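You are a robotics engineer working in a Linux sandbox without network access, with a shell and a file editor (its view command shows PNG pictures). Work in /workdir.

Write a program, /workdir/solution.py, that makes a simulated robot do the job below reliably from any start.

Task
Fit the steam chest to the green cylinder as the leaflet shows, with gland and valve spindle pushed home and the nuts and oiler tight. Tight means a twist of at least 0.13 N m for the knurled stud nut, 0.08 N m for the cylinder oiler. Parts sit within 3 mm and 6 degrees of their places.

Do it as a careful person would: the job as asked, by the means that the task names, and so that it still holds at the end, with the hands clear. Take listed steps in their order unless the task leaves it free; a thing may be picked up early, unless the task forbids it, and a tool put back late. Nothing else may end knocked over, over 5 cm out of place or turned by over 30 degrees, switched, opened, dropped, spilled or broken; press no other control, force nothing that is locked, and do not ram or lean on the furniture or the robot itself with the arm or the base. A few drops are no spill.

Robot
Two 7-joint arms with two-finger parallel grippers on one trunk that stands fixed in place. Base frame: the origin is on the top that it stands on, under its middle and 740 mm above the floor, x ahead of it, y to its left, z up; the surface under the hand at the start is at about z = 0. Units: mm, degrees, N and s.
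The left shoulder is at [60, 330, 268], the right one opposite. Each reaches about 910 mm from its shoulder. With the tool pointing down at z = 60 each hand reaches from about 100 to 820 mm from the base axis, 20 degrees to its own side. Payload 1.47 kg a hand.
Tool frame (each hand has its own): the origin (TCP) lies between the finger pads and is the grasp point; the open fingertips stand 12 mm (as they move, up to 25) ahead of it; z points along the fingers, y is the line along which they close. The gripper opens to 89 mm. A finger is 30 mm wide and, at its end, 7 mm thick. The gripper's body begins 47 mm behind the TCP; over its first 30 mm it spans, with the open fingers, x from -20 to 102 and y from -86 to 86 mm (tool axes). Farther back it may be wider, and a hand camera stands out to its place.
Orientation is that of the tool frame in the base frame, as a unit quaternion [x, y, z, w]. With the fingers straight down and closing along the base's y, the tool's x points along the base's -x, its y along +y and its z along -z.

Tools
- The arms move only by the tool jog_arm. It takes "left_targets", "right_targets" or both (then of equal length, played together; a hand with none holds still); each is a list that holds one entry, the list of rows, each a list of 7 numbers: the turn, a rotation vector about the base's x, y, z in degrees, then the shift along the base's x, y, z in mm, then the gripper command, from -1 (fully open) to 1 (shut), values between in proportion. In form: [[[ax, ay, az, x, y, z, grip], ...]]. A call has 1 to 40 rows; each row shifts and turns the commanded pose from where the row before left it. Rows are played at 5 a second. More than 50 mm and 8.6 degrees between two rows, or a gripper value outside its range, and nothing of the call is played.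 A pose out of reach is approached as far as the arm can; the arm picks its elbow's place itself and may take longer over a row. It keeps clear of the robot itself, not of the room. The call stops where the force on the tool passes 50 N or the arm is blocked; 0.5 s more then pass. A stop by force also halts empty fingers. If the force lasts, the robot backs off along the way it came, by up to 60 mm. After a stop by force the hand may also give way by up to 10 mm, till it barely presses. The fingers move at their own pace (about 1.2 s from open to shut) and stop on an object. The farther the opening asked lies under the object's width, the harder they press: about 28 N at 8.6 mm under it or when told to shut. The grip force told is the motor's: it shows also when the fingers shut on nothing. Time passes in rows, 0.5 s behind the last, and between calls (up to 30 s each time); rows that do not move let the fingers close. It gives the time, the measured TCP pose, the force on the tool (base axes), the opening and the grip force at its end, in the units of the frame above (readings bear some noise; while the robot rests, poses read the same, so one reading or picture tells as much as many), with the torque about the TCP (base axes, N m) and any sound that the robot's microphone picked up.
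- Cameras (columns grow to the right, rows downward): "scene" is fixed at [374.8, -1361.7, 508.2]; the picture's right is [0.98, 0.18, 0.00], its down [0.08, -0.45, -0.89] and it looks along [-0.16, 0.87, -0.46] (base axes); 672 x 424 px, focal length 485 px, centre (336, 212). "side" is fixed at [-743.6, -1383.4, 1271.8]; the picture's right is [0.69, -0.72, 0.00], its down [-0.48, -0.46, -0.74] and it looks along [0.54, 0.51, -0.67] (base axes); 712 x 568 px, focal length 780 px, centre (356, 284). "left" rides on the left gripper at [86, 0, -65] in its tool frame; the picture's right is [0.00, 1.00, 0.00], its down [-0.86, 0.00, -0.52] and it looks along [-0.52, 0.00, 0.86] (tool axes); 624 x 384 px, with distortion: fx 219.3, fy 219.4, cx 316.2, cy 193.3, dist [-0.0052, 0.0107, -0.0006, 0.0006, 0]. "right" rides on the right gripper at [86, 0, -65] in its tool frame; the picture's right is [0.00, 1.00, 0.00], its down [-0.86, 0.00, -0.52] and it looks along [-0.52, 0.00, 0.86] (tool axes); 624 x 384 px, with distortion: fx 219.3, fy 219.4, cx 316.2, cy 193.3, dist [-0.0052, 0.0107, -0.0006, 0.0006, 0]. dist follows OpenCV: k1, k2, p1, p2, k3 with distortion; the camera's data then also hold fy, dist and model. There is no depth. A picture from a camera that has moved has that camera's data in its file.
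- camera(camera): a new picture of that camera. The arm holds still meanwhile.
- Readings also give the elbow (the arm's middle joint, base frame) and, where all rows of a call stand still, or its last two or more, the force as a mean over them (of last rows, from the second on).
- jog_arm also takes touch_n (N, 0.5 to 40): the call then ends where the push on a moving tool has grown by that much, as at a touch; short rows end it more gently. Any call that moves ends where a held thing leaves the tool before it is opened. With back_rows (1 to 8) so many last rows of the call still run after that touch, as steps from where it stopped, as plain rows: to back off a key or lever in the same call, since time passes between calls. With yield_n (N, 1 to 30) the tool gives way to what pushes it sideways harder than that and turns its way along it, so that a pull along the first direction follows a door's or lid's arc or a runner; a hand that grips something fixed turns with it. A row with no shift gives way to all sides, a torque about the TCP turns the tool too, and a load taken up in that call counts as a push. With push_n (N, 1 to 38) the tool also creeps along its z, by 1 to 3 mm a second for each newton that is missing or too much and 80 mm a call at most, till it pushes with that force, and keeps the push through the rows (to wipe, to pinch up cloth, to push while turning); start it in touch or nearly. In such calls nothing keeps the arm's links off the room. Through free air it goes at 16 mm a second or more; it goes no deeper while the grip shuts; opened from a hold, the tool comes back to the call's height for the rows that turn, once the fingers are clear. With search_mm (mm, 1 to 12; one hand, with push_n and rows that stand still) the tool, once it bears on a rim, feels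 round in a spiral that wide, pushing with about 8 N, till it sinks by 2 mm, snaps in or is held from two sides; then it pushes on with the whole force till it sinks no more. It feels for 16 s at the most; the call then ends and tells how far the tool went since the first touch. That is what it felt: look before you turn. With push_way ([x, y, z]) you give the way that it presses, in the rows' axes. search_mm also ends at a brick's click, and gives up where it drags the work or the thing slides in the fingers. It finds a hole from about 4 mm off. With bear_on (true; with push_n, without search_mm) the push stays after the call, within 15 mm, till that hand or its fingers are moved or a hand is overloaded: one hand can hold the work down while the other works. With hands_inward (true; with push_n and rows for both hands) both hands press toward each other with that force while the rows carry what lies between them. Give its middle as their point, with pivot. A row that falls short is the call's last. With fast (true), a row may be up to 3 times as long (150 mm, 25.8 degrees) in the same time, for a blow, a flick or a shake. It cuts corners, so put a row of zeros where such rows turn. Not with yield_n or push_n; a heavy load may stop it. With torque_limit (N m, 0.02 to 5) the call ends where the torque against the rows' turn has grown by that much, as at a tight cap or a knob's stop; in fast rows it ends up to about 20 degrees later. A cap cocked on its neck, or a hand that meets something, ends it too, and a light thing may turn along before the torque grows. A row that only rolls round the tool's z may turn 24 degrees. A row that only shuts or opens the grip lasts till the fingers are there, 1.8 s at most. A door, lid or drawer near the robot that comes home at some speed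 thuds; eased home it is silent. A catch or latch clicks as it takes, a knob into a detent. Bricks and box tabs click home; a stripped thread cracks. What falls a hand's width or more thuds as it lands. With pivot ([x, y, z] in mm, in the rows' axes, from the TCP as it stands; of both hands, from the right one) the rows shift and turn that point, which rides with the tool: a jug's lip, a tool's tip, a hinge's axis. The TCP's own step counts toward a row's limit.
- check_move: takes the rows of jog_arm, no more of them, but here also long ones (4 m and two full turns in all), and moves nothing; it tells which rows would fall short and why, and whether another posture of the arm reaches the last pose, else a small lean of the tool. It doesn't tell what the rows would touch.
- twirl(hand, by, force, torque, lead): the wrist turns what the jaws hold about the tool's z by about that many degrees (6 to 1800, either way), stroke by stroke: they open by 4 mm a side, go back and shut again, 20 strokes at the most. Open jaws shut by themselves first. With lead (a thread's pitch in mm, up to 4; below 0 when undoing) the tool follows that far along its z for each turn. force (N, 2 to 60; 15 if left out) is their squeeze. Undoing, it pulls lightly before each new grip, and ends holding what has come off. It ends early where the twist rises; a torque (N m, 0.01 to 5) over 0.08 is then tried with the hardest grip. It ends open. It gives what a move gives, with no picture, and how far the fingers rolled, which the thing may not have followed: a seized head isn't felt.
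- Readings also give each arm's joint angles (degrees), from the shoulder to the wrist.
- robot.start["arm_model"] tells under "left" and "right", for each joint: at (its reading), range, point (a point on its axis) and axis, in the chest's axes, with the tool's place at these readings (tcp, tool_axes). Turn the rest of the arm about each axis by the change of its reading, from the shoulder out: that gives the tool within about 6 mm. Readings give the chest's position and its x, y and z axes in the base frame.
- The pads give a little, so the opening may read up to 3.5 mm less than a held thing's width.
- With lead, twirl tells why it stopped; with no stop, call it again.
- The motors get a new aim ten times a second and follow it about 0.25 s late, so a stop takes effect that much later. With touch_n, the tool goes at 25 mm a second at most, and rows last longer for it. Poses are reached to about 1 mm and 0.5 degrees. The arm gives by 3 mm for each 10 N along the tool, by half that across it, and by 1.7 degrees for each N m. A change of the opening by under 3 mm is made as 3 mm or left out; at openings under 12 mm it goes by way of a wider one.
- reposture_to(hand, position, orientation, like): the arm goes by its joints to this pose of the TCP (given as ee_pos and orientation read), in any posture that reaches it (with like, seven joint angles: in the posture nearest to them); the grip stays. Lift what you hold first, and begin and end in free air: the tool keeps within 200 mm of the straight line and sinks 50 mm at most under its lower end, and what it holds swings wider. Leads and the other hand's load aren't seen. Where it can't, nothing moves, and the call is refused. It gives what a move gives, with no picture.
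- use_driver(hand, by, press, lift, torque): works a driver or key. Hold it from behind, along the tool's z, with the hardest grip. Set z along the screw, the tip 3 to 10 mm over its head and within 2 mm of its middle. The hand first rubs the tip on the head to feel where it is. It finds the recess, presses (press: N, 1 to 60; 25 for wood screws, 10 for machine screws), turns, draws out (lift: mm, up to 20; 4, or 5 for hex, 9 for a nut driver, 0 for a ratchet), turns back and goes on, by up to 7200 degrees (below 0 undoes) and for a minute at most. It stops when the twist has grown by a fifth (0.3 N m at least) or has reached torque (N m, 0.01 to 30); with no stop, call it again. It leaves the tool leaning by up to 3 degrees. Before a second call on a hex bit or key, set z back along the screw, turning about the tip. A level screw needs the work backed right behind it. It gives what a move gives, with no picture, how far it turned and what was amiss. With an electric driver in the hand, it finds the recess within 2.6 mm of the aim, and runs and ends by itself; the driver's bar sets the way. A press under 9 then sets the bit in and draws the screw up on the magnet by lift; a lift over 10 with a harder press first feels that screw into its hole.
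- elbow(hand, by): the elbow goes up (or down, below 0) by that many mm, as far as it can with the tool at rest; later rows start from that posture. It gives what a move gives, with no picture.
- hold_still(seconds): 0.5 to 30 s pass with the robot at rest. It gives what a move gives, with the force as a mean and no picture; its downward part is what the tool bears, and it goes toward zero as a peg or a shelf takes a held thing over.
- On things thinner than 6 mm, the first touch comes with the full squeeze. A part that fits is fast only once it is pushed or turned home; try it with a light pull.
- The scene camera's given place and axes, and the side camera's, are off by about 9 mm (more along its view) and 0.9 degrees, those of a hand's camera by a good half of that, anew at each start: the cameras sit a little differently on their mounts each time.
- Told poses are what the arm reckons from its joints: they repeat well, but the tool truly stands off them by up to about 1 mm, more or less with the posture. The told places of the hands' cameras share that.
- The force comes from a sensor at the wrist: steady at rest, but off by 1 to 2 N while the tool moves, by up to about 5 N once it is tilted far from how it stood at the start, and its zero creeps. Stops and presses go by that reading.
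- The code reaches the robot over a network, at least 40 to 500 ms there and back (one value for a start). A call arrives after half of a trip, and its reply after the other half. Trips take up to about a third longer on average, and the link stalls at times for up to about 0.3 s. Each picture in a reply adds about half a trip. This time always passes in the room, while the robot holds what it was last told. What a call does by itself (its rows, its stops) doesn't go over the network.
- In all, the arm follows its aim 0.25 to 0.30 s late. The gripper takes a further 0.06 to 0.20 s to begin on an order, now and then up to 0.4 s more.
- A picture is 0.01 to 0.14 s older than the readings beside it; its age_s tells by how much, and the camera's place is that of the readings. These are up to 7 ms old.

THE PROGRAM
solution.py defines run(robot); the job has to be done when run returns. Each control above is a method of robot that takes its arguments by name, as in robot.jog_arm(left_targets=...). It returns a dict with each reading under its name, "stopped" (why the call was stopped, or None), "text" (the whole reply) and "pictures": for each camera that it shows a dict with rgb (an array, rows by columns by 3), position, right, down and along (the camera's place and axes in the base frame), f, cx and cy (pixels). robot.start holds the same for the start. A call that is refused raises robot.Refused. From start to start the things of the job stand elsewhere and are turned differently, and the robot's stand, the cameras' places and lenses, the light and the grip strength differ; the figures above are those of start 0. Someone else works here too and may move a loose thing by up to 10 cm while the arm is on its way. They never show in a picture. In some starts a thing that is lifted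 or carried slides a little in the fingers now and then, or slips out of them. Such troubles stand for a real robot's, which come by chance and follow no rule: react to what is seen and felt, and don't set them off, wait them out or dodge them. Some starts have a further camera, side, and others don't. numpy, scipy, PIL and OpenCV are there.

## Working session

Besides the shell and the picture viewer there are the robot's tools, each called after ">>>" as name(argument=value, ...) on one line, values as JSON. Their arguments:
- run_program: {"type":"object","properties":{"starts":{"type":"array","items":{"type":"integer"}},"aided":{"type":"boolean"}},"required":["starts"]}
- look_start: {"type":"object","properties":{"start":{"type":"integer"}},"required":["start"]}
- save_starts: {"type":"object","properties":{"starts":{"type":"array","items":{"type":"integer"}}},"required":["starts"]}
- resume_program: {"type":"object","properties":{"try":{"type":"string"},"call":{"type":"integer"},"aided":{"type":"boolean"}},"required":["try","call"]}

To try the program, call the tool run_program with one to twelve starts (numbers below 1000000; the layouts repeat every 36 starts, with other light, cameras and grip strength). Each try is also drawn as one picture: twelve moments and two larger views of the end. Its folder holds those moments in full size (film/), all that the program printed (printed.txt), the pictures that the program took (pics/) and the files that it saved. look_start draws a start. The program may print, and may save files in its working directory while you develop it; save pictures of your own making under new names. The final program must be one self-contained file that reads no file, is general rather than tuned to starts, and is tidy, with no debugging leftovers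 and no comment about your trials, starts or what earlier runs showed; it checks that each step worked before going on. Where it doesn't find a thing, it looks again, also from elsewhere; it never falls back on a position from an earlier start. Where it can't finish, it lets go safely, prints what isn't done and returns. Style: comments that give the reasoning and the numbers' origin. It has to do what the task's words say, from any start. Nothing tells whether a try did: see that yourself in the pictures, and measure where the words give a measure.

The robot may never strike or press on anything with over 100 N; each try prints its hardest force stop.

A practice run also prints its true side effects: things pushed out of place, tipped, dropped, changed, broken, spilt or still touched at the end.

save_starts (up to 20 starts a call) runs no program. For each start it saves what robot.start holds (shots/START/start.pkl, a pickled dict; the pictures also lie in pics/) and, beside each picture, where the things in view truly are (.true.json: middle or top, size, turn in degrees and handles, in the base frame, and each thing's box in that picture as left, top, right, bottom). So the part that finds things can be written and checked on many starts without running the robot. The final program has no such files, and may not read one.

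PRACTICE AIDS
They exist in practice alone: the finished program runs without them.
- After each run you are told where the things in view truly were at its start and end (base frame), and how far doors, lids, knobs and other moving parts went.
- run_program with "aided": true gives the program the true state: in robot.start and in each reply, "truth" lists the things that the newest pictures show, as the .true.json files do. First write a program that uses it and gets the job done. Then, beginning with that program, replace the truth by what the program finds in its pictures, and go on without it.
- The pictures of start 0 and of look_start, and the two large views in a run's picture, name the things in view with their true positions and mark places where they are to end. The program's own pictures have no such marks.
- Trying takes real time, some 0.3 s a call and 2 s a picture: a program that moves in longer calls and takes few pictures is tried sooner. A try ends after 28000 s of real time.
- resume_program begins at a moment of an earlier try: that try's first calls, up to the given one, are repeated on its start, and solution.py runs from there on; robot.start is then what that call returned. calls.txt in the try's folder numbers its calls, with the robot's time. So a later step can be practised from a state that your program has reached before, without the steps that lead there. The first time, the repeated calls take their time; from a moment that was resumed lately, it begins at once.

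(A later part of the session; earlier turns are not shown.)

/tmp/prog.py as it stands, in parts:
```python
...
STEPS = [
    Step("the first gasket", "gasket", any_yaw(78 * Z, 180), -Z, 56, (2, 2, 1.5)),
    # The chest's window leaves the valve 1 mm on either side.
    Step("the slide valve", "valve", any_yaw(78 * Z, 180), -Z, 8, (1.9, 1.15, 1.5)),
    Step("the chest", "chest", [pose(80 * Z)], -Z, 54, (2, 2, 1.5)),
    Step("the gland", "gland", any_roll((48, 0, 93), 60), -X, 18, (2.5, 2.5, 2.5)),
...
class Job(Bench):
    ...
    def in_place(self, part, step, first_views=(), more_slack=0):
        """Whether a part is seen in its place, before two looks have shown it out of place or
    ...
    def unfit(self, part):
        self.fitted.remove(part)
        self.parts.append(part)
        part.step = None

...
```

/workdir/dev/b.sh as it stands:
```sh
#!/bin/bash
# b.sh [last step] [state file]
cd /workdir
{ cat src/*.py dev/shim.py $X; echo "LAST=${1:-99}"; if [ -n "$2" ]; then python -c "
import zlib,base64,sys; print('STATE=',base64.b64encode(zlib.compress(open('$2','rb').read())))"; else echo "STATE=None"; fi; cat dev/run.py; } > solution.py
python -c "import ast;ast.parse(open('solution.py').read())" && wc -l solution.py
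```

```bash
cd /workdir && cat src/f_job.py
```

```text
# ------------------------------------------------------------------------------------------
# Knowing where things are, and moving them about
# ------------------------------------------------------------------------------------------
class Bench:
    """The two arms, and what is known of the things before them."""

    def __init__(self, robot):
        self.left, self.right = self.arms = [Arm(robot, "left"), Arm(robot, "right")]
        self.cylinder = None
        self.fitted = []        # the parts on it, in the leaflet's order
        self.parts = []         # all others
        self.stands = []        # the gaskets' rack and the spindle's rest
        self.heights = None     # of the leaflet and the other kits
        self.ready = self.bore_known = False
        self.searches = 0

    def assembly(self):
        return [self.cylinder] * bool(self.cylinder) + self.fitted

    def loose(self, kind=None):
        """The parts that are known to lie somewhere."""
        return [part for part in self.parts if kind in (None, part.kind) and not part.lost
                and not any(part is arm.holding for arm in self.arms)]

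    def things(self, without=None):
        return [thing for thing in self.assembly() + self.loose() + self.stands
                if thing is not without]

    def ground(self, without=None):
        return Ground(self.things(without), self.heights)

    def park(self, arm):
        """Out to the arm's own side, clear of the other arm wherever that may work."""
        side = np.sign(arm.shoulder[1])
        if not arm.parked:
            arm.opening = FULL_OPENING
            self.go(arm, tool_pose((160, 690 * side, 300), 180 + 60 * side))
            arm.parked = True

    def use(self, arm):
        self.park(self.left if arm is self.right else self.right)

    def go(self, arm, goal, then=()):
        if not any(arm.travel(goal, self.ground(), then, berth) for berth in (0, 50, 110)):
            raise Setback(f"the {arm.side} arm finds no way")

    def clear_of_ground(self, arm, tool, room=10):
        """A tool pose, raised if need be until the hand and its load have that much room."""
        sink = self.ground().room(apply(tool, arm.body()), room)
        return moved(tool, max(0, room - sink) * Z)

    # ---- taking stock --------------------------------------------------------------------
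    def survey(self, x=330, z=250):
        """Pictures of the whole mat from above, every 230 mm. The kit lies within about half
        a metre of the cylinder, which stands before the robot."""
        views, middle = [], self.cylinder and self.cylinder.pose[1, 3]
        for arm, side in ((self.left, 1), (self.right, -1)):
            for y in side * np.array([115, 345, 575, 805]):
                far = abs(y) > 400 and side > 0 if middle is None else abs(y - middle) > 600
                self.use(arm)
                arm.opening = FULL_OPENING
                if not far and arm.travel(tool_pose((x, y, z), 180 + 90 * side, -20), self.ground()):
                    views.append(arm.look())
                    for cylinder in find(views[-1], ["cylinder"]) if middle is None else ():
                        middle = cylinder.pose[1, 3] if cylinder.score > 1.3 else None
        return views

    def take_stock(self, views, as_laid_out):
        """The loose parts are those that the views show best, as many as the kit has left.
        Earlier ones that they don't show make up the number."""
        found, assembly = [], self.assembly()
        for view in views:
            for part in find(view, list(HOLDS), assembly, as_laid_out):
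                part.score += 0.4 * share_in_sight(view, part, assembly) \
                    - norm(part.centre - view.camera[:3, 3]) / 1500
                if abs(part.centre[1] - self.cylinder.pose[1, 3]) < 620:
                    found.append(part)
        found, earlier = best_apart(found), [] if as_laid_out else self.parts
        earlier = [part for part in earlier if not any(
            other.kind == part.kind and overlap(part, other) for other in found)]
        self.parts, self.bore_known = [], False
        for part in found + sorted(earlier, key=lambda p: not (p.lost or perched(p))):
            if sum(other.kind == part.kind for other in self.fitted + self.parts) < COUNTS[part.kind]:
                self.parts.append(part)
        self.stands = [] if as_laid_out else self.stands
        for part in self.parts:
            if on_stand(part) and (as_laid_out or not any(overlap(s, part) for s in self.stands)):
                part.stand = Thing(STANDS[part.kind], part.pose)
                self.stands.append(part.stand)
        heights = map_the_rest(views, self.things())
        self.heights = heights if as_laid_out else np.minimum(self.heights, heights)

    def set_up(self):
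        """Find the cylinder and the parts, and calibrate both cameras on them."""
        views = []
        for x in (330, 220, 420):
            views += self.survey(x)
            if self.cylinder is None:
                found = best_apart([thing for view in views for thing in find(view, ["cylinder"])])
                if not found:
                    continue
                self.cylinder = found[0]
                self.cylinder.pose = found[0].pose @ pose(yaw=180 * (rod_end(views, found[0]) < 0))
                self.take_stock(views, True)
            for arm in (self.right, self.left):
                views += [] if arm.calibrated else self.calibrate(arm)
            self.find_rod(views)
            self.take_stock(views, True)
            if len(self.parts) == sum(COUNTS.values()) - 1:
                break
        if self.cylinder is None:
            raise Setback("the cylinder is nowhere to be seen")
        self.ready = True

    def calibrate(self, arm):
        """Calibrate on the cylinder or, if that is far from this arm, on one of the plates.
        Returns the views taken."""
        def awkwardness(thing):
            return abs(norm((thing.pose[:3, 3] - arm.shoulder)[:2]) - 400) \
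                - 150 * (thing is self.cylinder)

        self.use(arm)
        plates = [part for part in self.loose() if part.kind in ("gasket", "chest", "cover")]
        for anchor in sorted([self.cylinder] + plates, key=awkwardness):
            views, away = [], heading(anchor.pose[:3, 3] - arm.shoulder)
            for yaw, aside in ((90, -40), (90, 40), (180, 0), (270, 0)):
                z = 160 if anchor is self.cylinder else anchor.centre[2] + 100
                tool = tool_pose((*anchor.pose[:2, 3], z), away + yaw) @ pose((-10, aside, 0))
                if arm.travel(self.clear_of_ground(arm, tool), self.ground()):
                    views.append(arm.look())
            before, copy = arm.mount_error, anchor.at(anchor.pose)
            if len(views) >= 3 and calibrate(views, copy) > 0.55:
                anchor.pose, arm.calibrated = copy.pose, True
                return views
            arm.mount_error = before
        raise Setback(f"the {arm.side} camera could not be calibrated")

    def find_rod(self, views):
        """The chest's bore has to face the way of the piston rod, which is the cylinder's +x."""
        cylinder = self.cylinder
        more = self.views_of(cylinder.centre, heading(cylinder.pose[:, 0]) + np.arange(0, 360, 60))
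        while not (end := rod_end(views, cylinder)):
            view = next(more, None)
            if view is None:
                raise Setback("the piston rod is not to be seen")
            views.append(view)
        cylinder.pose = cylinder.pose @ pose(yaw=90 - 90 * end)

    # ---- looking closely -----------------------------------------------------------------
    def measure_assembly(self, view, search=True):
        """Fit the cylinder, and the parts on it within their play. It stands loose, so it is
        searched for farther off if it is not where it was. Without a search it is only adjusted
        by as much as the arm's errors change over a short way."""
        cylinder, riders, held = self.cylinder, self.fitted, view.arm.holding
        others, before = self.things() + [held] * bool(held), [t.pose for t in self.assembly()]
        if len(view.visible_edges(cylinder, others, riders)[0]) < 50:
            return
        spreads = {cylinder: np.array([1.5, 1.5, 0.7, 0.1, 0.1, 0.7]) * (1 if search else 0.4),
                   **{part: [0.3, 0.3, 0.1, 0.1, 0.1, 0.3] for part in riders}}
        near, far, enough = (4, 0.5, 1.5, 0.75), (110, 2, 21, 3), 0.4
        for scans in ([near], [far, near]) if search else [[]]:
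            for reach, spacing, *turns in scans:
                level = pose((*cylinder.pose[:2, 3], 0), heading(cylinder.pose[:, 0]))
                carry(cylinder, riders, level)
                view.scan(cylinder, lattice((X, reach, spacing), (Y, reach, spacing)),
                          lattice((Z, *turns)), others, riders)
            fit_edges([view], spreads, others)
            support = view.support(cylinder, others, riders)
            note("assembly", ps(cylinder.pose), round(support, 2), len(view.visible_edges(cylinder, others, riders)[0]))
            if support > enough:
                return
            enough = max(0.45, support + 0.2)
            for thing, at in zip(self.assembly(), before):
                thing.pose = at

    def now_lies(self, part, at):
        """Note a part's pose. As long as it lies as it was laid out, that shows its stand's."""
        if norm(np.r_[difference(part.pose, at)]) > 15:
            part.stand, part.failed_grips = None, []
        part.pose, part.lost = at, False
        if part.stand:
            part.stand.pose = at

    def notice(self, view, wanted):
        """Follow up the loose parts around the wanted one: they may have been moved. Returns
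        whether the view shows the wanted one."""
        if perched(wanted):
            self.measure_assembly(view)
        known, seen, doubtful = self.assembly(), [], []
        unhidden = view.unhidden(known)
        for part in self.loose():
            if norm(part.centre - wanted.centre) < 150 and share_in_sight(view, part, known) > 0.5:
                copies = [part.at(part.pose)]
                if part.kind == "nut" and abs(part.pose[2, 2]) > 0.99 and not perched(part):
                    # From afar its two faces look alike, so it may have been taken the wrong way.
                    copies.append(part.at(part.pose @ pose(2 * part.shape.middle, roll=180)))
                for copy in copies:
                    sharpen(view, copy, known)
                edges, _, copy = max((view.support(copy, known), -i, copy)
                                     for i, copy in enumerate(copies))
                copy.score = edges + likeness(view, copy, unhidden)
                if copy.score > 1.45 or edges > (0.5 if perched(part) else 0.85):
                    self.now_lies(part, copy.pose)
                    seen.append(part)
                elif copy.score > 1.05 and edges > 0.5:
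                    doubtful.append(copy)
        missed = [part for part in self.loose() if part not in seen and not perched(part)
                  and norm(part.centre - wanted.centre) < 260]
        kinds = sorted({part.kind for part in missed})
        for found in best_apart(doubtful + find(view, kinds, known + seen)):
            same = [part for part in self.parts if part.kind == found.kind and part not in seen]
            part = min(same, key=lambda p: norm(p.centre - found.centre), default=None)
            if part in missed and norm(part.centre - found.centre) < 150 and (
                    found.score > 1.3 or part is wanted and overlap(part, found)):
                self.now_lies(part, found.pose)
                self.bore_known &= part.kind != "chest"
                seen.append(part)
        for chest in seen:
            end = bore_end(view, chest, known + self.loose()) if chest.kind == "chest" else 0
            if end:
                chest.pose, self.bore_known = chest.pose @ pose(yaw=90 - 90 * end), True
        return wanted in seen

    def views_of(self, point, sides):
        """Pictures of a point, each from one of the sides (headings from it to the camera),
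        taken by whichever arm gets there more easily."""
        options = []
        for arm, side, lean in itertools.product(self.arms, sides, (0, -20, 20)):
            # The camera is then 200 mm away, and looks down at 50 degrees.
            tool = tool_pose(point, side + 180, lean) @ pose((40, 0, -90))
            options.append((arm.strain(tool) + 0.5 * abs(lean) + 40 * arm.parked, len(options),
                            arm, side, tool))
        done = []
        for strain, _, arm, side, tool in sorted(options):
            if strain < np.inf and side not in done:
                self.use(arm)
                arm.opening = FULL_OPENING
                if arm.travel(self.clear_of_ground(arm, tool), self.ground()):
                    done.append(side)
                    yield arm.look()

    def look_for(self, part):
        """Look from three sides at where a part was last known to be, and failing that over
        the whole mat. Each search takes other sides than the one before."""
        self.searches += 1
        sides, place = 35 * self.searches + np.array([0, 90, 180, 270]), part.centre
        if part.lost:
            # It may have come to lie on top of anything near, so the hand stays above that.
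            place[2] = self.ground().height(place, 35) + 15
        for second_look in (False, True):
            views = []
            for view in itertools.islice(self.views_of(place, sides), 3):
                if not part.lost and self.notice(view, part):
                    return
                if not views and norm((place - self.cylinder.centre)[:2]) < 120:
                    self.measure_assembly(view)
                views.append(view)
            part.lost, self.bore_known = True, self.bore_known and part.kind != "chest"
            found = make_out(views, part.kind, place, self.things()) if len(views) > 1 else None
            note("make_out", part.kind, found and (ps(found.pose), np.round(found.detail, 2), perched(found)))
            if found:
                self.now_lies(part, found.pose)
                if second_look or norm(found.centre - place) < 70:
                    return
            place, sides = found.centre if found else place * (1, 1, 0), sides + 45
            part.lost = True
        self.take_stock(self.survey((330, 220, 420)[self.searches % 3], 210), False)
        raise Setback(f"the {part.kind} is not where it was")

    def find_bore(self, chest):
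        ends = heading(chest.pose[:, 0]) + np.array([0, 180, 35, 215, -35, 145])
        for view in self.views_of(chest.centre, ends):
            if not self.notice(view, chest):
                self.look_for(chest)
            if self.bore_known:
                return
        raise Setback("neither end of the chest could be seen")

    # ---- handling ------------------------------------------------------------------------
< truncated lines 282-299 >
...         return None
            # The arm's errors change with its posture, so the last look is from about here. If
            # the part won't show from here, the looks from other sides have to do.
            if looks == most_looks or \
                    arm is seen_by and norm(np.r_[difference(seen_from, arm.aim)]) < 35:
                self.grasp(plan, part)
                return plan
            seen_from = arm.aim
            seen_by = arm if self.notice(arm.look(), part) else self.look_for(part)

    def grasp(self, plan, part):
        """Come down on a part, and close the fingers."""
        arm, tool, width = plan.arm, part.pose @ plan.grip, plan.hold.width
        note("grasp", part.kind, plan.hold[:2], "pinch" * (plan.hold is PINCH), tp(tool), plan.lift)
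        part.failed_grips.append((arm, tool))       # until it has worked
        if plan.hold is PINCH:
            # The fingertips advance by 2 mm as they close, which presses them to the ground.
            arm.move(above(tool, 4), step=4, touch_n=6)
            arm.move(above(tool, -5), step=1, touch_n=2, touching=True)
            there = arm.tool[2, 3] < tool[2, 3] + 1
        else:
            arm.move(tool, step=4, touch_n=6)
            there = norm(difference(arm.tool, tool)[0]) < 2.5
        if there:
            # The fingers press hardest from 8.6 mm under the width on.
            arm.grip(width - 10 if width > 24 else 0)
        if not there or not -4.5 < arm.width - width < 2:
            part.lost = True
            raise Setback(f"the fingers did not get hold of the {part.kind}")
        # The fingers centre it between them; along the pads, it is where the hand came to stop.
        off = apply(inv(arm.tool), tool[:3, 3]) * (1, 0, plan.hold is not PINCH)
        arm.holding, arm.in_hand, arm.held_width = part, moved(inv(plan.grip), off), arm.width
        arm.taken_from, part.stand = None if perched(part) else part.pose, None
        part.failed_grips.pop()

    @staticmethod
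    def lift(arm):
        arm.shift(6 * Z, step=3, touching=True)
        arm.move(above(arm.aim, 26), step=8)

    def measure_load(self, view):
        """Where the held part really is. It can slide between the pads and swing about the
        closing direction, but little else. Returns whether it could be made out."""
        arm, part = view.arm, view.arm.holding
        (x, y, z), axes = view.tool[:3, :3].T, arm.in_hand[:3, :3]
        pads = apply(inv(arm.in_hand), tip_reach(arm.width) * Z)
        motions = np.array([np.r_[size * way, ORIGIN] for size, way in zip((1.5, 0.4, 0.8), axes)]
                           + [np.r_[np.radians(size) * np.cross(pads, way), size * way]
                              for size, way in zip((0.3, 0.8, 0.4), axes)]).T
        for shifts, turns, spread, enough in (
                (lattice((x, 3, 0.3), (y, 1.2, 0.3)), [ORIGIN], motions, 0.5),
                (lattice((x, 12, 0.7), (z, 10, 1)), lattice((y, 24, 3)), 2 * motions, 0.4)):
            part.pose = view.tool @ arm.in_hand
            if match(view, part, shifts, turns, spread, self.assembly()) > enough:
                measured = inv(view.tool) @ part.pose
                shift, degrees = difference(arm.in_hand, measured)
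                if part.kind == "gland":        # it goes into its bore at any roll
                    arm.in_hand = measured @ pose(roll=-degrees @ measured[:3, 0])
                elif part.kind != "valve" or norm(shift) > 2.5 or norm(degrees) > 3:
                    # The valve's distance shows poorly: unless it has slid, the grip tells more.
                    arm.in_hand = measured
                return True
        return False

    @staticmethod
    def let_go(arm):
        """Open by 5 mm a side, and lift the hand off."""
        arm.holding = arm.way_out = None
        arm.grip(arm.width + 12)
        arm.move(above(arm.aim, 10), step=4, touching=True)
        arm.move(above(arm.aim, 35), step=15, touching=True)

    def put_down(self, arm, goal, berth=0):
        """Set the held part down at a pose on the bench; False if the arm can't get there."""
        part, tool = arm.holding, goal @ inv(arm.in_hand)
        if not arm.travel(moved(tool, 30 * Z), self.ground(), [moved(tool, 10 * Z)], berth):
            return False
        seen = self.measure_load(arm.look())
        tool = goal @ inv(arm.in_hand)
        if not arm.move(moved(tool, 5 * Z), step=5, touch_n=6):
            arm.move(moved(tool, -2 * Z), step=1, touch_n=2, touching=True)
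        self.now_lies(part, goal)
        part.lost = not seen or arm.tool[2, 3] > tool[2, 3] + 3
        self.let_go(arm)
        return True

    def clear_hands(self):
        """After a setback, bring both hands out into free air. What one of them still holds is
        put back, or else on a free spot, or at worst on whatever is under it."""
        for arm in self.arms:
            part, arm.aim = arm.holding, arm.tool
            if not part and not arm.parked and self.ground().room(apply(arm.aim, arm.body()), 10) < 30:
                self.let_go(arm)
            if part and arm.way_out is not None:
                self.withdraw(arm)
            if part:
                as_held = moved(part.pose, -part.centre * (1, 1, 0)
                                - apply(part.pose, part.shape.corners)[:, 2].min() * Z)
                goals = [pose(spot, yaw) @ as_held for yaw in (0, 90, -90, 180)
                         for spot in self.free_spots(part)]
                if not any(goal is not None and self.put_down(arm, goal)
                           for goal in [arm.taken_from] + goals):
                    arm.shift((20 - arm.aim[2, 3]) * Z, step=4, touch_n=4, touching=True)
                    self.let_go(arm)
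                    part.lost = True
                part.lost |= perched(part)

    def withdraw(self, arm):
        """Take a part back along the way to its seat, and then 20 mm up: if it has swung in the
        fingers, one end hangs lower. If it jams, it is let go before the cylinder is lifted."""
        part, start, arm.way_out = arm.holding, arm.way_out, None
        for goal in (start, moved(start, 20 * Z)):
            if all(arm.move(goal, step=3, touch_n=9, touching=True) for _ in range(2)):
                self.let_go(arm)
                part.lost = True
                raise Setback(f"the {part.kind} is jammed")

    def crowding(self, part, spots):
        """For each spot, a cost for what would be in the hand's way if the part lay there."""
        ground, ways = self.ground(part), Shape.spokes(Z, 16)
        under, beside, around = (
            np.max([ground.height(spots + r * way, 12) for r in radii for way in ways], 0)
            for radii in (np.arange(0, part.shape.radius + 6, 12), part.shape.radius + np.array([15, 35]),
                          range(60, 141, 20)))
        robot = np.minimum(column_gap(spots), norm(spots, axis=1) + 60)
        return 2000 * (under > 1) + 15 * beside + 2 * around + 3 * np.maximum(0, 290 - robot)

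    def free_spots(self, part):
        """Three places with room for a part, near it and in easy reach of the arm that works
        at the cylinder."""
        spots = patch(range(200, 441, 20), self.cylinder.pose[1, 3] + np.arange(-300, 301, 20))
        cost, chosen = self.crowding(part, spots) + 0.5 * norm(spots - part.centre, axis=1), []
        for spot in spots[np.argsort(cost)]:
            if len(chosen) < 3 and all(norm(spot - other) > 90 for other in chosen):
                chosen.append(spot)
        return chosen

    def rearrange(self, part):
        """Set a part down in the open, the right way up. If one move can't do that, tip it part
        of the way, or turn it so that the hand can come at it from the side of its top. Returns
        whether there is a grip for that."""
        places, ground = [], self.ground(part)
        for (number, spot), (resting, _), yaw in itertools.product(
                enumerate(self.free_spots(part)), RESTING[part.kind], range(0, 360, 45)):
            at = pose(spot, yaw) @ resting
            shift, degrees = difference(part.pose, at)
            if not on_stand(part.at(at)) and (norm(shift) > 60 or norm(degrees) > 40):
                tilt = angle_between(at[:3, 2], Z)
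                onward = tool_pose(spot + 30 * Z, heading(at[:3, 2]), -50 * (tilt > 20))
                cost = 10 * number + min(100, body_cost(onward, 40, ground) + min(
                    arm.strain_at(apply(onward, -WRIST * Z)) for arm in self.arms))
                if tilt > 20:
                    cost += 100 + tilt + 30 * (angle_between(at[2, :3], part.pose[2, :3]) < 20)
                # Upside down, a nut can be tipped on to any of its sides.
                spins = range(0, 360, 30) if part.kind == "nut" and tilt > 20 else [0]
                places += [(at @ pose(yaw=spin), cost) for spin in spins]
        plan = self.pick_up(part, places)
        if plan is None:
            return False
        self.lift(plan.arm)
        if not any(self.put_down(plan.arm, plan.goal, berth) for berth in (0, 50)):
            raise Setback(f"the {plan.arm.side} arm finds no way")
        return True

    def push(self, part, pushes):
        """Push a part with the shut fingertips. Each of the pushes to choose from is a cost, the
        place where the tips start, and a shift. Returns the shift that they made, or None if
        there is no room for any."""
        ground, around, options = self.ground(part), self.ground(), []
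        for (cost, place, shift), yaw, lean in itertools.product(
                pushes, range(0, 360, 15), (0, 20, -20, 35, -35, -50)):
            # The more the tips lean, the nearer their lower corner is to what they push on.
            tool = tool_pose(place + (15 - 0.3 * abs(lean)) * np.sin(np.radians(abs(lean))) * Z,
                             yaw, lean) @ pose((-0.3 * lean, 0, -tip_reach(0)))
            fingers = apply(tool, finger_points(0))
            if around.room(fingers, 3) > 1:
                cost += 0.3 * abs(lean) + nearness(fingers)
                options += [(cost + arm.strain(tool) + arm.strain(moved(tool, shift))
                             + 12 * arm.parked, arm, tool, shift) for arm in self.arms]
        for cost, arm, tool, shift in sorted(options, key=lambda option: option[0]):
            if cost < np.inf and all(
                    ground.room(apply(at, finger_points(0)), 3) > 1 and body_cost(at, 0, ground) < np.inf
                    for at in (moved(tool, t * shift) for t in np.linspace(0, 1, 4))):
                self.use(arm)
                arm.opening = 0
                if arm.travel(above(tool), around, [tool, moved(tool, shift)]):
                    note("shove", part.kind, tp(tool), shift)
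                    if not arm.move(tool, step=4, touch_n=5):
                        arm.shift(shift, step=4, touch_n=7)     # too little to move the cylinder
                    made = (arm.tool - tool)[:3, 3] @ unit(shift)
                    arm.move(above(moved(arm.aim, -5 * unit(shift))), step=10, touching=True)
                    return max(made, 0) * unit(shift)
        return None

    def shove(self, part):
        """Slide a part that the fingers can't get round some 60 mm into the open, but not back
        to where it came from. Returns whether there is room for that."""
        ground, corners = self.ground(part), apply(part.pose, part.shape.corners)
        ways, pushes = Shape.spokes(Z, 12), []
        foot = np.r_[part.centre[:2], max(corners[:, 2].min(), 0)]
        for way, crowding in zip(ways, self.crowding(part, foot * (1, 1, 0) + 60 * ways)):
            path = np.vstack([corners + d * way for d in (20, 35, 50, 65)])
            if not part.stand and way @ part.shoved > -0.1 and nearness(path) < 80 \
                    and ground.height(path).max() < foot[2] + 1:
                behind = foot + (((corners - foot) @ way).min() - 19) * way + 3 * Z
                pushes.append((0.2 * crowding, behind, 72 * way))
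        made, part.shoved = self.push(part, pushes), ORIGIN
        if made is not None:
            part.shoved = unit(made)
            part.pose = moved(part.pose, max(norm(made) - 9, 0) * part.shoved)
        return made is not None

    def tip_over(self, cover):
        """No grip can right the cover if it rests on a long edge. If it stands on that, it is
        toppled on to its underside. If it leans on its nipple, one end is pressed down, and then
        it can be gripped across. Returns whether that was needed and done."""
        across, top = cover.pose[2, 1], cover.pose[:3, 2]
        if cover.kind != "cover" or abs(across) < 0.4 or top[2] > 0.3:
            return False
        if abs(across) > 0.9:
            pushes = [(0, cover.centre + 16 * Z + 32 * top, -62 * top)]
        else:
            pushes = [(0, apply(cover.pose, (38 * end, 0, 0)) + 25 * Z, -40 * Z) for end in (-1, 1)]
        cover.lost = self.push(cover, pushes) is not None
        return cover.lost

    def neighbours(self, part):
        """The parts that lie within a finger's width of one, the nearest first."""
        gaps = {other: norm(other.centre - part.centre) - other.shape.radius - part.shape.radius
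                for other in self.loose() if other is not part and not other.stand}
        return sorted((other for other in gaps if gaps[other] < 35), key=gaps.get)

    def choose(self, kind):
        """The part of this kind to take next. One that has fallen may lie in the way, so it
        goes first."""
        for x in (330, 220, 420):
            if not any(part.kind == kind for part in self.parts):
                self.take_stock(self.survey(x, 210), False)
        part = min((part for part in self.parts if part.kind == kind), default=None,
                   key=lambda p: (not p.lost, not perched(p), norm(p.centre - self.cylinder.centre)))
        if part is None:
            raise Setback(f"no {kind} is to be seen")
        if part.lost:
            self.look_for(part)
        return part

    def fetch(self, part, seats, screwed=False, most_looks=4):
        """Close the fingers on a part, ready for one of the seats. Returns the plan and that seat."""
        for _ in range(6):
            if part.lost:
                self.look_for(part)
            cylinder = self.cylinder.pose       # as it is known now; it may be measured anew
            plan = self.pick_up(part, [(cylinder @ seat, 0) for seat in seats], screwed, most_looks)
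            if plan:
                return plan, inv(cylinder) @ plan.goal
            if not (self.tip_over(part) or self.rearrange(part) or self.shove(part)
                    or any(map(self.rearrange, self.neighbours(part)))):
                break
        part.lost = True        # perhaps it does not lie as it seemed to
        raise Setback(f"there is no grip from which the {part.kind} can be fitted")
```

```bash
cd /workdir && cat dev/run.py dev/shim.py dev/x14.py dev/x15.py; grep "=====\|SETBACK\|# " runs/062_start1116/log.txt | head -60
```

```text
import traceback, base64
SPY=None
def note(*a):
    if a[0]=='=====':
        SPY.note(*a,'cpu %.0f real %.0f'%(_time.process_time(),_time.time()-SPY.t0))
        if a[1]>=LAST: raise Enough()
        if SPY.job.ready and not any(x.holding for x in SPY.job.arms): dump(SPY.job,a[1],SPY)
    else: SPY.note('   #',*a)
    if a[0]=='SETBACK' and not isinstance(a[1],Setback): SPY.note(traceback.format_exc())
class Enough(BaseException): pass
def dump(job,k,spy):
    def th(t): return (t.kind,t.pose,t.lost,t.step and [s.name for s in STEPS].index(t.step.name),t.stand and job.stands.index(t.stand))
    st=dict(cyl=job.cylinder.pose,parts=[th(t) for t in job.fitted+job.parts],stands=[(s.kind,s.pose) for s in job.stands],heights=job.heights[::5,::5].astype(np.uint8),bore=job.bore_known,
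      arms=[{n:getattr(a,n) for n in ('mount_error','mat_colour','aim','landings','opening','parked','told_mount','shoulder','roll_sign')} for a in job.arms])
    pickle.dump(st,open('s%02d_%d.pkl'%(k,spy.n),'wb'))
def restore(job,robot,st):
    job.arms=[]
    for side,d in zip(('left','right'),st['arms']):
        a=Arm.__new__(Arm); a.__dict__.update(d); a.robot=robot; a.side=side; a.holding=a.in_hand=a.way_out=a.taken_from=None; a.calibrated=True; job.arms.append(a)
    r=robot.hold_still(seconds=.5)
    for a in job.arms: a.reply=r
    job.left,job.right=job.arms
    job.cylinder=Thing('cylinder',st['cyl']); job.parts=[]; job.fitted=[]; job.stands=[Thing(k,p) for k,p in st['stands']]; job.searches=0; job.ready=True
    for k,p,lost,s,sd in st['parts']:
        t=Thing(k,p); t.lost=lost; t.step=None if s is None else STEPS[s]; t.stand=None if sd is None else job.stands[sd]; (job.parts if s is None else job.fitted).append(t)
    job.heights=np.kron(st['heights'],np.ones((5,5))).astype(np.float32); job.bore_known=st['bore']
_init=Job.__init__
def __init(job,robot):
    if STATE:
        import zlib; restore(job,robot,pickle.loads(zlib.decompress(base64.b64decode(STATE))))
    else: _init(job,robot)
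    SPY.arms={a.side:a for a in job.arms}; SPY.job=job
Job.__init__=__init
_run=run
def run(robot):
    global SPY
    SPY=spy=Spy(robot)
    try: _run(spy)
    except Enough: pass
    except Exception as e:
        spy.note(traceback.format_exc()); print('CRASH',repr(e))
    print(round(spy.clock),'s; real',round(_time.time()-spy.t0),'cpu',round(_time.process_time()))
Job.TRIES=5


# ---- dev shim ----
import pickle, time as _time, os as _os
np.set_printoptions(precision=2, suppress=True, linewidth=170)
def ps(m): return np.r_[m[:3,3],Rotation.from_matrix(m[:3,:3]).as_euler('ZYX',degrees=True)]
def tp(m): return np.r_[m[:3,3],attitude(m)]
KIND={'green cylinder':'cylinder','copper gasket':'gasket','slide valve':'valve','steam chest':'chest','brass gland':'gland','valve spindle':'spindle','chest cover':'cover','knurled stud nut':'nut','cylinder oiler':'oiler'}
def from_truth(t):
    k=KIND.get(t['name'])
    if not k: return None
    R=pose(yaw=t['yaw'])
    if k=='oiler' and t['tilt']>45: R=pose(yaw=t['yaw']+180,pitch=86)
    mid=SHAPES[k].middle if k!='cylinder' else np.array([19,0,65])
    R[:3,3]=np.array(t['centre'])-R[:3,:3]@mid
    return Thing(k,R)
class Spy:
    def __init__(s,r):
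        s.r=r; s.start=r.start; s.Refused=r.Refused; s.n=0; s.log=open('log.txt','w'); s.truth=r.start.get('truth',[]); s.clock=0; s.t0=_time.time(); s.arms={}; s.npic=0; s.job=None
    def note(s,*a): print(*a,file=s.log,flush=True)
    def __getattr__(s,name):
        f=getattr(s.r,name)
        def call(**k):
            s.n+=1
            try: r=f(**k)
            except s.Refused as e:
                s.note(s.n,name,'REFUSED',e); raise
            s.clock=r.get('clock',s.clock)
            if r.get('truth'): s.truth=r['truth']
            h=k.get('hand') or k.get('camera') or ('left' if 'left_targets' in k else 'right')
            o={a:(np.round(b,2).tolist() if not isinstance(b,(str,bool)) else b) for a,b in k.items() if 'targets' not in a and a not in('hand','camera')}
            if name=='camera':
                a=s.arms.get(h); s.npic+=1
                d={'picture':r['pictures'][h],'truth':r.get('truth'),'side':h}
                if a: d.update(width=a.width,told_mount=a.told_mount,mount_error=a.mount_error,holding=a.holding and a.holding.kind,in_hand=a.in_hand)
                j=getattr(s,'job',None)
                if j and j.cylinder: d['things']=[(t.kind,t.pose,[x.name for x in STEPS].index(t.step.name) if t.step else 'lost' if t.lost else None) for t in [j.cylinder]+j.fitted+j.parts+j.stands]
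                ok,png=cv2.imencode('.png',d['picture']['rgb']); d['picture']=dict(d['picture'],rgb=png)
                pickle.dump(d,open('v%04d.pkl'%s.n,'wb')); s.note(s.n,'camera',h)
            elif name=='check_move': s.note(s.n,'check',h,len(k[h+'_targets'][0]),r['text'][:170].replace('\n',' '))
            elif h+'_ee_pos' in r:
                m=rigid(Rotation.from_quat(r[h+'_orientation']).as_matrix(),r[h+'_ee_pos']); a=s.arms.get(h)
                ex=[l for l in r['text'].split('\n') if not l.startswith(('left','right','chest','clock','stopped','stops so','joints allow'))]
                s.note(s.n,'%.0fs'%s.clock,name[:5],h[0],len(k[h+'_targets'][0]) if h+'_targets' in k else '',o or '',tp(m).round(1),'e',(m[:3,3]-a.aim[:3,3]).round(1) if a else '','F',r[h+'_force'],'T',r[h+'_wrist_torque'],'w',r[h+'_width'],'J7',r[h+'_joint angles'][6],'el',round(r[h+'_elbow'][2]),(r['stopped'] or '')[:100],ex or '')
            return r
        return call
# after the real set-up, only ask check_move; the job is imagined
def _work(job,errors):
    job.set_up(); out=[]
    note('=====',1,'parts %d cyl %s'%(len(job.parts),job.cylinder.pose[:2,3].round()))
    for arm in job.arms: job.park(arm)
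    log=[]
    def travel(arm,goal,ground,then=(),berth=0):
        if not arm.holding and arm.width<arm.opening-5: arm.grip(arm.opening)
        ok=any(arm.can_follow(p+list(then)) for p in arm.routes(goal,ground,berth))
        if not ok: log.append('x')
        return ok
    Arm.travel=travel; Arm.look=lambda arm:None; job.notice=lambda v,p:True; job.bore_known=True; job.use=lambda a:None
    job.lift=lambda a:None
    def grasp(plan,part):
        a=plan.arm; t=part.pose@plan.grip; a.holding,a.in_hand=part,inv(plan.grip); part.stand=None
        log.append('%s%.0f%s/%.0f%s '%(a.side[0],attitude(t)[1],'~'*int(abs(attitude(t)[2])>6),attitude(plan.goal@plan.grip)[1],'w'*int(plan.hold.cost>5)))
    job.grasp=grasp
    def put(arm,goal,berth=0):
        tool=goal@inv(arm.in_hand)
        if not arm.travel(moved(tool,30*Z),job.ground(),[moved(tool,10*Z)],berth): return False
        job.now_lies(arm.holding,goal); arm.holding=None; return True
    job.put_down=put
    _move=Arm.move
    def move(arm,*p,**k):
        if p[0] is arm.aim: return _move(arm,*p,**k)
        log.append('PUSH '); raise Setback('push')
    Arm.move=move
    for k,step in enumerate(STEPS):
        P=job.loose(step.kind); log.clear(); t0=_time.process_time()
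        if not P: out.append('MISSING '+step.kind); continue
        part=min(P,key=lambda p:norm(p.centre-job.cylinder.centre)); seat=step.seats[0]; c=part.centre.round()[:2]
        try:
            plan,seat=job.fetch(part,step.seats,step.twist>0); a=plan.arm
            job.look_at_seat(a,seat,inv(a.in_hand),[job.tool_before(a,step,seat,d) for d in (step.lead,0)])
        except errors as e: log.append('FAIL(%s)'%e)
        for a in job.arms: a.holding=None
        import re; txt=re.sub(r'x{3,}',lambda m:'x%d:'%len(m[0]),''.join(log).strip())
        if not re.fullmatch(r'[lr]-?\d+/-?\d+',txt): out.append('%s%s %s'%(step.kind[:4],c,txt))
        job.parts.remove(part); job.fitted.append(part); part.pose=job.cylinder.pose@seat; part.step=step
    SPY.note('RESULT','; '.join(out)); raise Enough()
Job.work=_work
def _work(job,errors):
    arm=job.right; job.use(arm); arm.opening=32
    for bearing in (0,40,-40):
        d=pose(yaw=bearing)[:3,0]
        for yaw in (180,100):
            start=tool_pose(np.array([60,-330,230])+280*d,yaw+bearing)
            if not arm.travel(start,job.ground()): SPY.note('P no start'); continue
            out=[]
            for z in (27,60,100,143,200):
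                ok=None
                for r in range(200,90,-10):
                    q=np.array([60,-330,z])+r*d
                    rows=arm.rows(arm.aim,[tool_pose((*q[:2],230),yaw+bearing),tool_pose(q,yaw+bearing)],1e4,180)
                    rows=arm.rows(arm.aim,[tool_pose((*start[:2,3],z),yaw+bearing),tool_pose(q,yaw+bearing)],60,180)
                    t=job.right.robot.r.check_move(**{arm.side+'_targets':[rows]})['text']
                    if 'fall short' in t: break
                    ok=r
                out.append((z,ok,t.replace('\n',' ')[20:90] if z==143 else ''))
            SPY.note('P',bearing,yaw,out)
    raise Enough()
Job.work=_work
===== 1 the first gasket cpu 1 real 0
   # grasp gasket (array([0., 1., 0.]), 58)  [ 273.52 -177.19   31.23  -80.57    0.      0.  ] 11.5
   # assembly [ 295.24 -484.77   -0.14  -90.2    -0.03    0.02] 0.84 207
   # slide gasket 52.1 [-0.1  -0.7   0.7   0.04 -0.04  0.  ]
   # slide gasket 34.9 [ 0.   -0.4   1.2  -0.04 -0.02  0.  ]
   # slide gasket 10.1 [-0.2   0.2   1.    0.02 -0.01  0.02]
   # assembly [ 295.08 -484.86    0.16  -90.24   -0.03    0.04] 0.79 299
   # seated gasket [-0.51 -0.46  0.08] 0.2789159108841363 0.98 0.94
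===== 2 the slide valve cpu 44 real 352
   # grasp valve (array([0., 1., 0.]), 28)  [ 173.52 -474.26   30.77   31.65    0.      0.  ] 0.0
   # assembly [ 294.59 -483.86    0.    -90.05    0.05   -0.1 ] 0.79 377
   # assembly [ 294.89 -483.88   -0.08  -90.02    0.06   -0.12] 0.82 164
   # slide valve 0.6 [-0.1  -0.1   1.8  -0.01 -0.03  0.  ]
   # assembly [ 294.66 -484.12   -0.23  -90.05    0.     -0.1 ] 0.75 327
   # seated valve [-0.4  -0.49  0.21] 0.20850103382765856 0.91 0.88
===== 3 the chest cpu 50 real 415
   # grasp chest (array([0., 1., 0.]), 58)  [  89.   -546.99   26.58   66.26   10.      0.  ] 0.0
   # assembly [ 294.44 -484.63   -0.12  -90.23   -0.02   -0.03] 0.84 229
   # slide chest 49.4 [-0.2  -0.9   0.2   0.03 -0.01 -0.01]
   # slide chest 32.8 [-0.5  -1.3   0.1  -0.01 -0.01 -0.02]
   # slide chest -0.2 [-0.5  -1.1  -0.4  -0.04 -0.03  0.02]
   # assembly [ 294.71 -484.39   -0.18  -90.12   -0.01    0.01] 0.84 199
   # seated chest [-0.74 -0.26 -0.37] 0.321586260206356 0.98 0.69
===== 4 the gland cpu 54 real 474
   # assembly [ 294.39 -484.9     0.18  -90.46   -0.09   -0.03] 0.82 344
   # seated valve [-0.24 -0.31  0.02] 0.07744857690384907 0.88 0.56
   # grasp gland (array([1., 0., 0.]), 25.4)  [ 202.04 -330.68   31.31 -155.85   30.      0.  ] 0.0
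   # grasp gland (array([0., 1., 0.]), 23)  [ 339.69 -743.97   26.9    91.45    0.      0.  ] 0.0
   # assembly [ 294.48 -484.81    0.06  -90.61   -0.01    0.01] 0.8 98
   # assembly [ 294.68 -484.71    0.13  -90.7    -0.01    0.  ] 0.88 96
   # slide gland 11.2 [ 0.3  -0.8  -0.1   0.05  0.02  0.  ]
   # slide gland 1.0 [ 0.1  -0.7   0.    0.03  0.03  0.02]
   # eased 0.9 [ 0.2  -0.4  -0.1   0.01  0.02  0.  ]
   # assembly [ 294.79 -484.66   -0.2   -90.09    0.01    0.02] 0.79 330
   # seated gland [ 1.54 -0.22  0.01] 0.2691501343116512 0.66 0.62
===== 5 the valve spindle cpu 65 real 586
   # grasp spindle (array([0., 1., 0.]), 15)  [  84.7  -744.48   37.54   62.8    20.      0.  ] 0.0
   # assembly [ 294.84 -484.58   -0.33  -90.05    0.      0.03] 0.79 305
   # assembly [ 295.52 -484.67   -0.51  -90.03    0.      0.02] 0.72 132
   # slide spindle 0.7 [ 0.2  -0.7   0.1   0.03  0.03 -0.01]
   # eased 0.8 [-1.3  -2.4   0.    0.06  0.02  0.02]
   # assembly [ 295.12 -484.17   -0.22  -90.13    0.      0.05] 0.78 367
   # seated spindle [-0.11  0.13  0.02] 0.7466716252545782 0.57 0.65
===== 6 the second gasket cpu 69 real 683
   # grasp gasket (array([0., 1., 0.]), 58)  [ 178.58 -193.03   37.23   99.46    0.      0.  ] 5.290314701097486
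   # assembly [ 294.71 -483.91   -0.26  -90.12    0.02   -0.02] 0.76 297
   # slide gasket 22.7 [ 0.9   0.   -0.2   0.   -0.05 -0.05]
   # slide gasket 6.8 [ 0.    0.2   1.    0.04  0.02 -0.01]
   # assembly [ 295.16 -483.84   -0.96  -90.15    0.05   -0.02] 0.68 295
   # seated gasket [ 0.12 -0.89  3.77] 3.2620745941071236 0.98 0.9
   # assembly [ 294.9  -484.4    -0.51  -90.23    0.     -0.  ] 0.62 369
   # seated gasket [ 0.28 -1.06  4.87] 3.3415838574395655 0.96 0.87
   # SETBACK the gasket is not in its place
===== 6 the second gasket cpu 76 real 768
   # assembly [ 294.66 -484.     -0.66  -90.37    0.04   -0.02] 0.71 301
   # assembly [ 294.85 -483.44   -0.2   -89.99    0.1    -0.  ] 0.69 274
   # grasp gasket (array([0., 1., 0.]), 58)  [ 294.21 -480.39  128.59  -89.95    0.     -0.54] 5.761745641830174
   # assembly [ 294.99 -483.64   -0.38  -90.1     0.13   -0.  ] 0.72 287
   # seated gasket [ 0.45 -0.94  3.32] 3.5793897893072186 0.93 0.9
   # assembly [ 294.74 -484.8    -0.27  -90.13   -0.06    0.02] 0.64 357
```

```bash
cd /workdir && cat > dev/x16.py <<'EOF'
_work0=Job.work
def _work(job,errors):
    if len(job.fitted)>=8:
        spindle=job.fitted[4]; job.unfit(spindle); job.in_place(spindle,STEPS[4])
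    _work0(job,errors)
Job.work=_work
EOF
dev/b.sh 7 runs/062_start1116/s06_275.pkl
```

```text
2715 solution.py
```

>>> resume_program(try="062_start1116", call=275, aided=true)

```text
start 1116: the program ran to its end; ended at 539 s after 14 calls; force stops 0; side effects: none; picture: runs/065_start1116/film.png
truly, at the start (base frame, mm): copper gasket middle [180.0, -193.0, 21.0], turned -80.0 degrees; steam chest middle [90.0, -546.0, 13.0], turned -114.0 degrees; slide valve middle [175.0, -475.0, 11.0], turned 32.0 degrees; brass gland middle [203.0, -331.0, 10.0], turned 115.0 degrees; valve spindle middle [117.0, -686.0, 25.0], turned -117.0 degrees; copper gasket middle [274.0, -177.0, 21.0], turned -80.0 degrees; chest cover middle [373.0, -343.0, 13.0], turned 100.0 degrees; cylinder oiler middle [68.0, -787.0, 12.0], turned 15.0 degrees; knurled stud nut middle [373.0, -879.0, 6.0], turned -91.0 degrees; knurled stud nut middle [186.0, -572.0, 6.0], turned -175.0 degrees; knurled stud nut middle [353.0, -837.0, 6.0], turned 57.0 degrees; knurled stud nut middle [269.0, -718.0, 6.0], turned -98.0 degrees; spindle rest middle [115.0, -688.0, 14.0], turned -117.0 degrees; flanged axle bush middle [356.0, 80.0, 26.0], turned -90.0 degrees; domed hub cap middle [381.0, 5.0, 12.0], turned -90.0 degrees; steel spoke middle [256.0, 25.0, 22.0], turned 1.0 degrees
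truly, at the end (base frame, mm): copper gasket middle [296.0, -485.0, 107.0], turned 90.0 degrees; steam chest middle [296.0, -484.0, 93.0], turned -90.0 degrees; slide valve middle [295.0, -485.0, 89.0], turned -90.0 degrees; brass gland middle [296.0, -534.0, 92.0], turned -90.0 degrees; valve spindle middle [296.0, -507.0, 92.0], turned -90.0 degrees; copper gasket middle [295.0, -484.0, 79.0], turned 90.0 degrees; chest cover middle [373.0, -343.0, 13.0], turned 100.0 degrees; cylinder oiler middle [68.0, -787.0, 12.0], turned 15.0 degrees; knurled stud nut middle [373.0, -879.0, 6.0], turned -91.0 degrees; knurled stud nut middle [186.0, -572.0, 6.0], turned -175.0 degrees; knurled stud nut middle [353.0, -837.0, 6.0], turned 57.0 degrees; knurled stud nut middle [269.0, -718.0, 6.0], turned -98.0 degrees; green cylinder middle [296.0, -504.0, 65.0], turned -90.0 degrees; leaflet middle [571.0, -401.0, 133.0], turned -94.0 degrees; gasket rack middle [227.0, -185.0, 10.0], turned -80.0 degrees; spindle rest middle [115.0, -688.0, 14.0], turned -117.0 degrees
538 s; real 38 cpu 1
```

```bash
cd /workdir && cut -c1-220 runs/065_start1116/log.txt; X="dev/x16.py" dev/b.sh 9 runs/062_start1122/s09_295.pkl
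```

```text
1 517s hold_ r  {'seconds': 0.5} [ 267.6 -511.2  196.7   44.8   -0.1    0. ] e  F [0.1, 0.1, -0.1] T [-0.01, 0.01, -0.01] w 88.8 J7 129.5 el 459  
===== 6 the second gasket cpu 1 real 1
2 518s jog_a r 1  [ 267.6 -511.2  196.6   44.8   -0.1    0. ] e [0.7 0.6 0. ] F [0.1, 0.1, -0.1] T [-0.01, 0.01, -0.02] w 36.3 J7 129.5 el 459  
3 check right 3 every row is in reach
4 521s jog_a r 6  [ 296.2 -483.9  174.1   89.7   -0.1    0.2] e [ 1.3  0.5 -0.4] F [0.0, -0.2, 0.0] T [0.03, 0.0, -0.01] w 36.3 J7 97.0 el 444  
5 523s jog_a r 8 {'touch_n': 5} [ 294.6 -483.9  144.9   89.5   -0.1    0.1] e [-0.3  0.5  0.4] F [0.2, 0.2, 0.5] T [-0.02, 0.03, -0.01] w 36.3 J7 97.9 el 445  
6 526s jog_a r 13 {'touch_n': 3} [ 295.1 -483.8  137.3   89.5   -0.     0.2] e [0.3 0.5 7.9] F [-0.1, -0.1, 0.4] T [0.03, -0.01, -0.01] w 36.3 J7 98.0 el 447 stopped in row 9 (right hand): the force on the tool changed b
   # slide gasket 5.6 [-0.3  -0.3  -0.1   0.05 -0.04  0.  ]
7 531s jog_a r 24 {'push_n': 3, 'push_way': [-0.0, 0.0, -1.0]} [ 295.2 -483.5  132.1   89.8    0.     0. ] e [ 0.1  0.3 -5.2] F [-0.8, -0.5, 3.3] T [0.03, 0.0, -0.03] w 36.9 J7 97.4 el 450  
8 532s jog_a r 1  [ 294.8 -484.   132.1   90.     0.2    0. ] e [-0.1 -0.1 -0. ] F [0.0, 0.8, 3.7] T [0.05, 0.03, -0.01] w 36.9 J7 97.2 el 450  
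9 534s jog_a r 7 {'touch_n': 3} [ 294.9 -483.8  132.1   90.     0.1    0.1] e [0.  0.1 7.6] F [-0.3, 0.2, 1.1] T [0.03, -0.03, -0.01] w 36.3 J7 97.1 el 451 stopped in row 3 (right hand): the force on the tool changed by 
   # slide gasket 0.4 [-0.5   0.    0.6   0.05 -0.06  0.  ]
10 535s jog_a r 2  [ 294.6 -483.7  136.5   90.     0.     0. ] e [-0.3  0.1  0.4] F [-0.1, -0.2, 0.0] T [0.01, -0.01, -0.03] w 36.3 J7 97.0 el 450  
11 536s jog_a r 3  [ 294.5 -483.9  166.3   89.8    0.1   -0.1] e [-0.4 -0.1  0.2] F [0.1, -0.3, -0.4] T [0.03, 0.01, -0.02] w 36.3 J7 95.8 el 448  
12 check right 1 every row is in reach
13 538s jog_a r 2  [ 294.5 -439.4  185.9   89.5   -0.1   -0.1] e [-0.6  0.   0.4] F [-0.1, -0.4, -0.2] T [0.05, -0.03, -0.03] w 88.8 J7 101.8 el 446  
14 camera right
   # assembly [ 294.52 -484.13   -0.02  -90.21    0.      0.01] 0.75 273
   # seated gasket [-0.29 -0.36 -0.  ] 0.36411946065622375 0.95 0.9
===== 7 the cover cpu 1 real 38
2721 solution.py
```

>>> resume_program(try="062_start1122", call=295, aided=true)

```text
start 1122: the program ran to its end; ended at 1057 s after 157 calls; force stops 0; side effects: none; picture: runs/066_start1122/film.png
truly, at the start (base frame, mm): copper gasket middle [260.0, 311.0, 21.0], turned -66.0 degrees; steam chest middle [131.0, 162.0, 13.0], turned -1.0 degrees; slide valve middle [350.0, 158.0, 11.0], turned 67.0 degrees; brass gland middle [295.0, -309.0, 10.0], turned -133.0 degrees; valve spindle middle [285.0, -164.0, 25.0], turned -113.0 degrees; copper gasket middle [347.0, 350.0, 21.0], turned -66.0 degrees; chest cover middle [415.0, 61.0, 13.0], turned 86.0 degrees; cylinder oiler middle [184.0, -403.0, 12.0], turned -109.0 degrees; knurled stud nut middle [367.0, -121.0, 6.0], turned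 -16.0 degrees; knurled stud nut middle [197.0, -22.0, 6.0], turned 7.0 degrees; knurled stud nut middle [156.0, -119.0, 6.0], turned -116.0 degrees; knurled stud nut middle [203.0, -189.0, 6.0], turned 21.0 degrees; gasket rack middle [304.0, 330.0, 10.0], turned -66.0 degrees; green cylinder middle [296.0, -4.0, 65.0], turned -90.0 degrees; leaflet middle [601.0, -12.0, 133.0], turned -90.0 degrees; spindle rest middle [283.0, -166.0, 14.0], turned -113.0 degrees
truly, at the end (base frame, mm): copper gasket middle [296.0, 14.0, 79.0], turned 90.0 degrees; steam chest middle [296.0, 14.0, 93.0], turned -90.0 degrees; slide valve middle [296.0, 17.0, 89.0], turned -90.0 degrees; brass gland middle [428.0, -71.0, 13.0], turned 109.0 degrees; valve spindle middle [297.0, -4.0, 91.0], turned -90.0 degrees; copper gasket middle [297.0, 14.0, 107.0], turned 90.0 degrees; chest cover middle [296.0, 15.0, 121.0], turned 90.0 degrees; cylinder oiler middle [184.0, -403.0, 12.0], turned -109.0 degrees; knurled stud nut middle [367.0, -121.0, 6.0], turned -16.0 degrees; knurled stud nut middle [318.0, -26.0, 122.0], turned -93.0 degrees; knurled stud nut middle [156.0, -119.0, 6.0], turned -116.0 degrees; knurled stud nut middle [203.0, -189.0, 6.0], turned 21.0 degrees; idler gear middle [131.0, -640.0, 19.0], turned -73.0 degrees; steel spoke middle [256.0, 681.0, 22.0], turned 1.0 degrees; steel spoke middle [256.0, 642.0, 22.0], turned 0.0 degrees; steel spoke middle [256.0, 603.0, 22.0], turned -1.0 degrees
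Setback with the valve spindle: the spindle is not in its place.
Setback with the valve spindle: the spindle is not in its place.
Setback with the valve spindle: the spindle is not in its place.
Setback with the valve spindle: the spindle is not in its place.
Setback with the valve spindle: the spindle is not in its place.
Not fitted: the valve spindle, nut 2, nut 3, nut 4, the oiler.
1056 s; real 254 cpu 27
```

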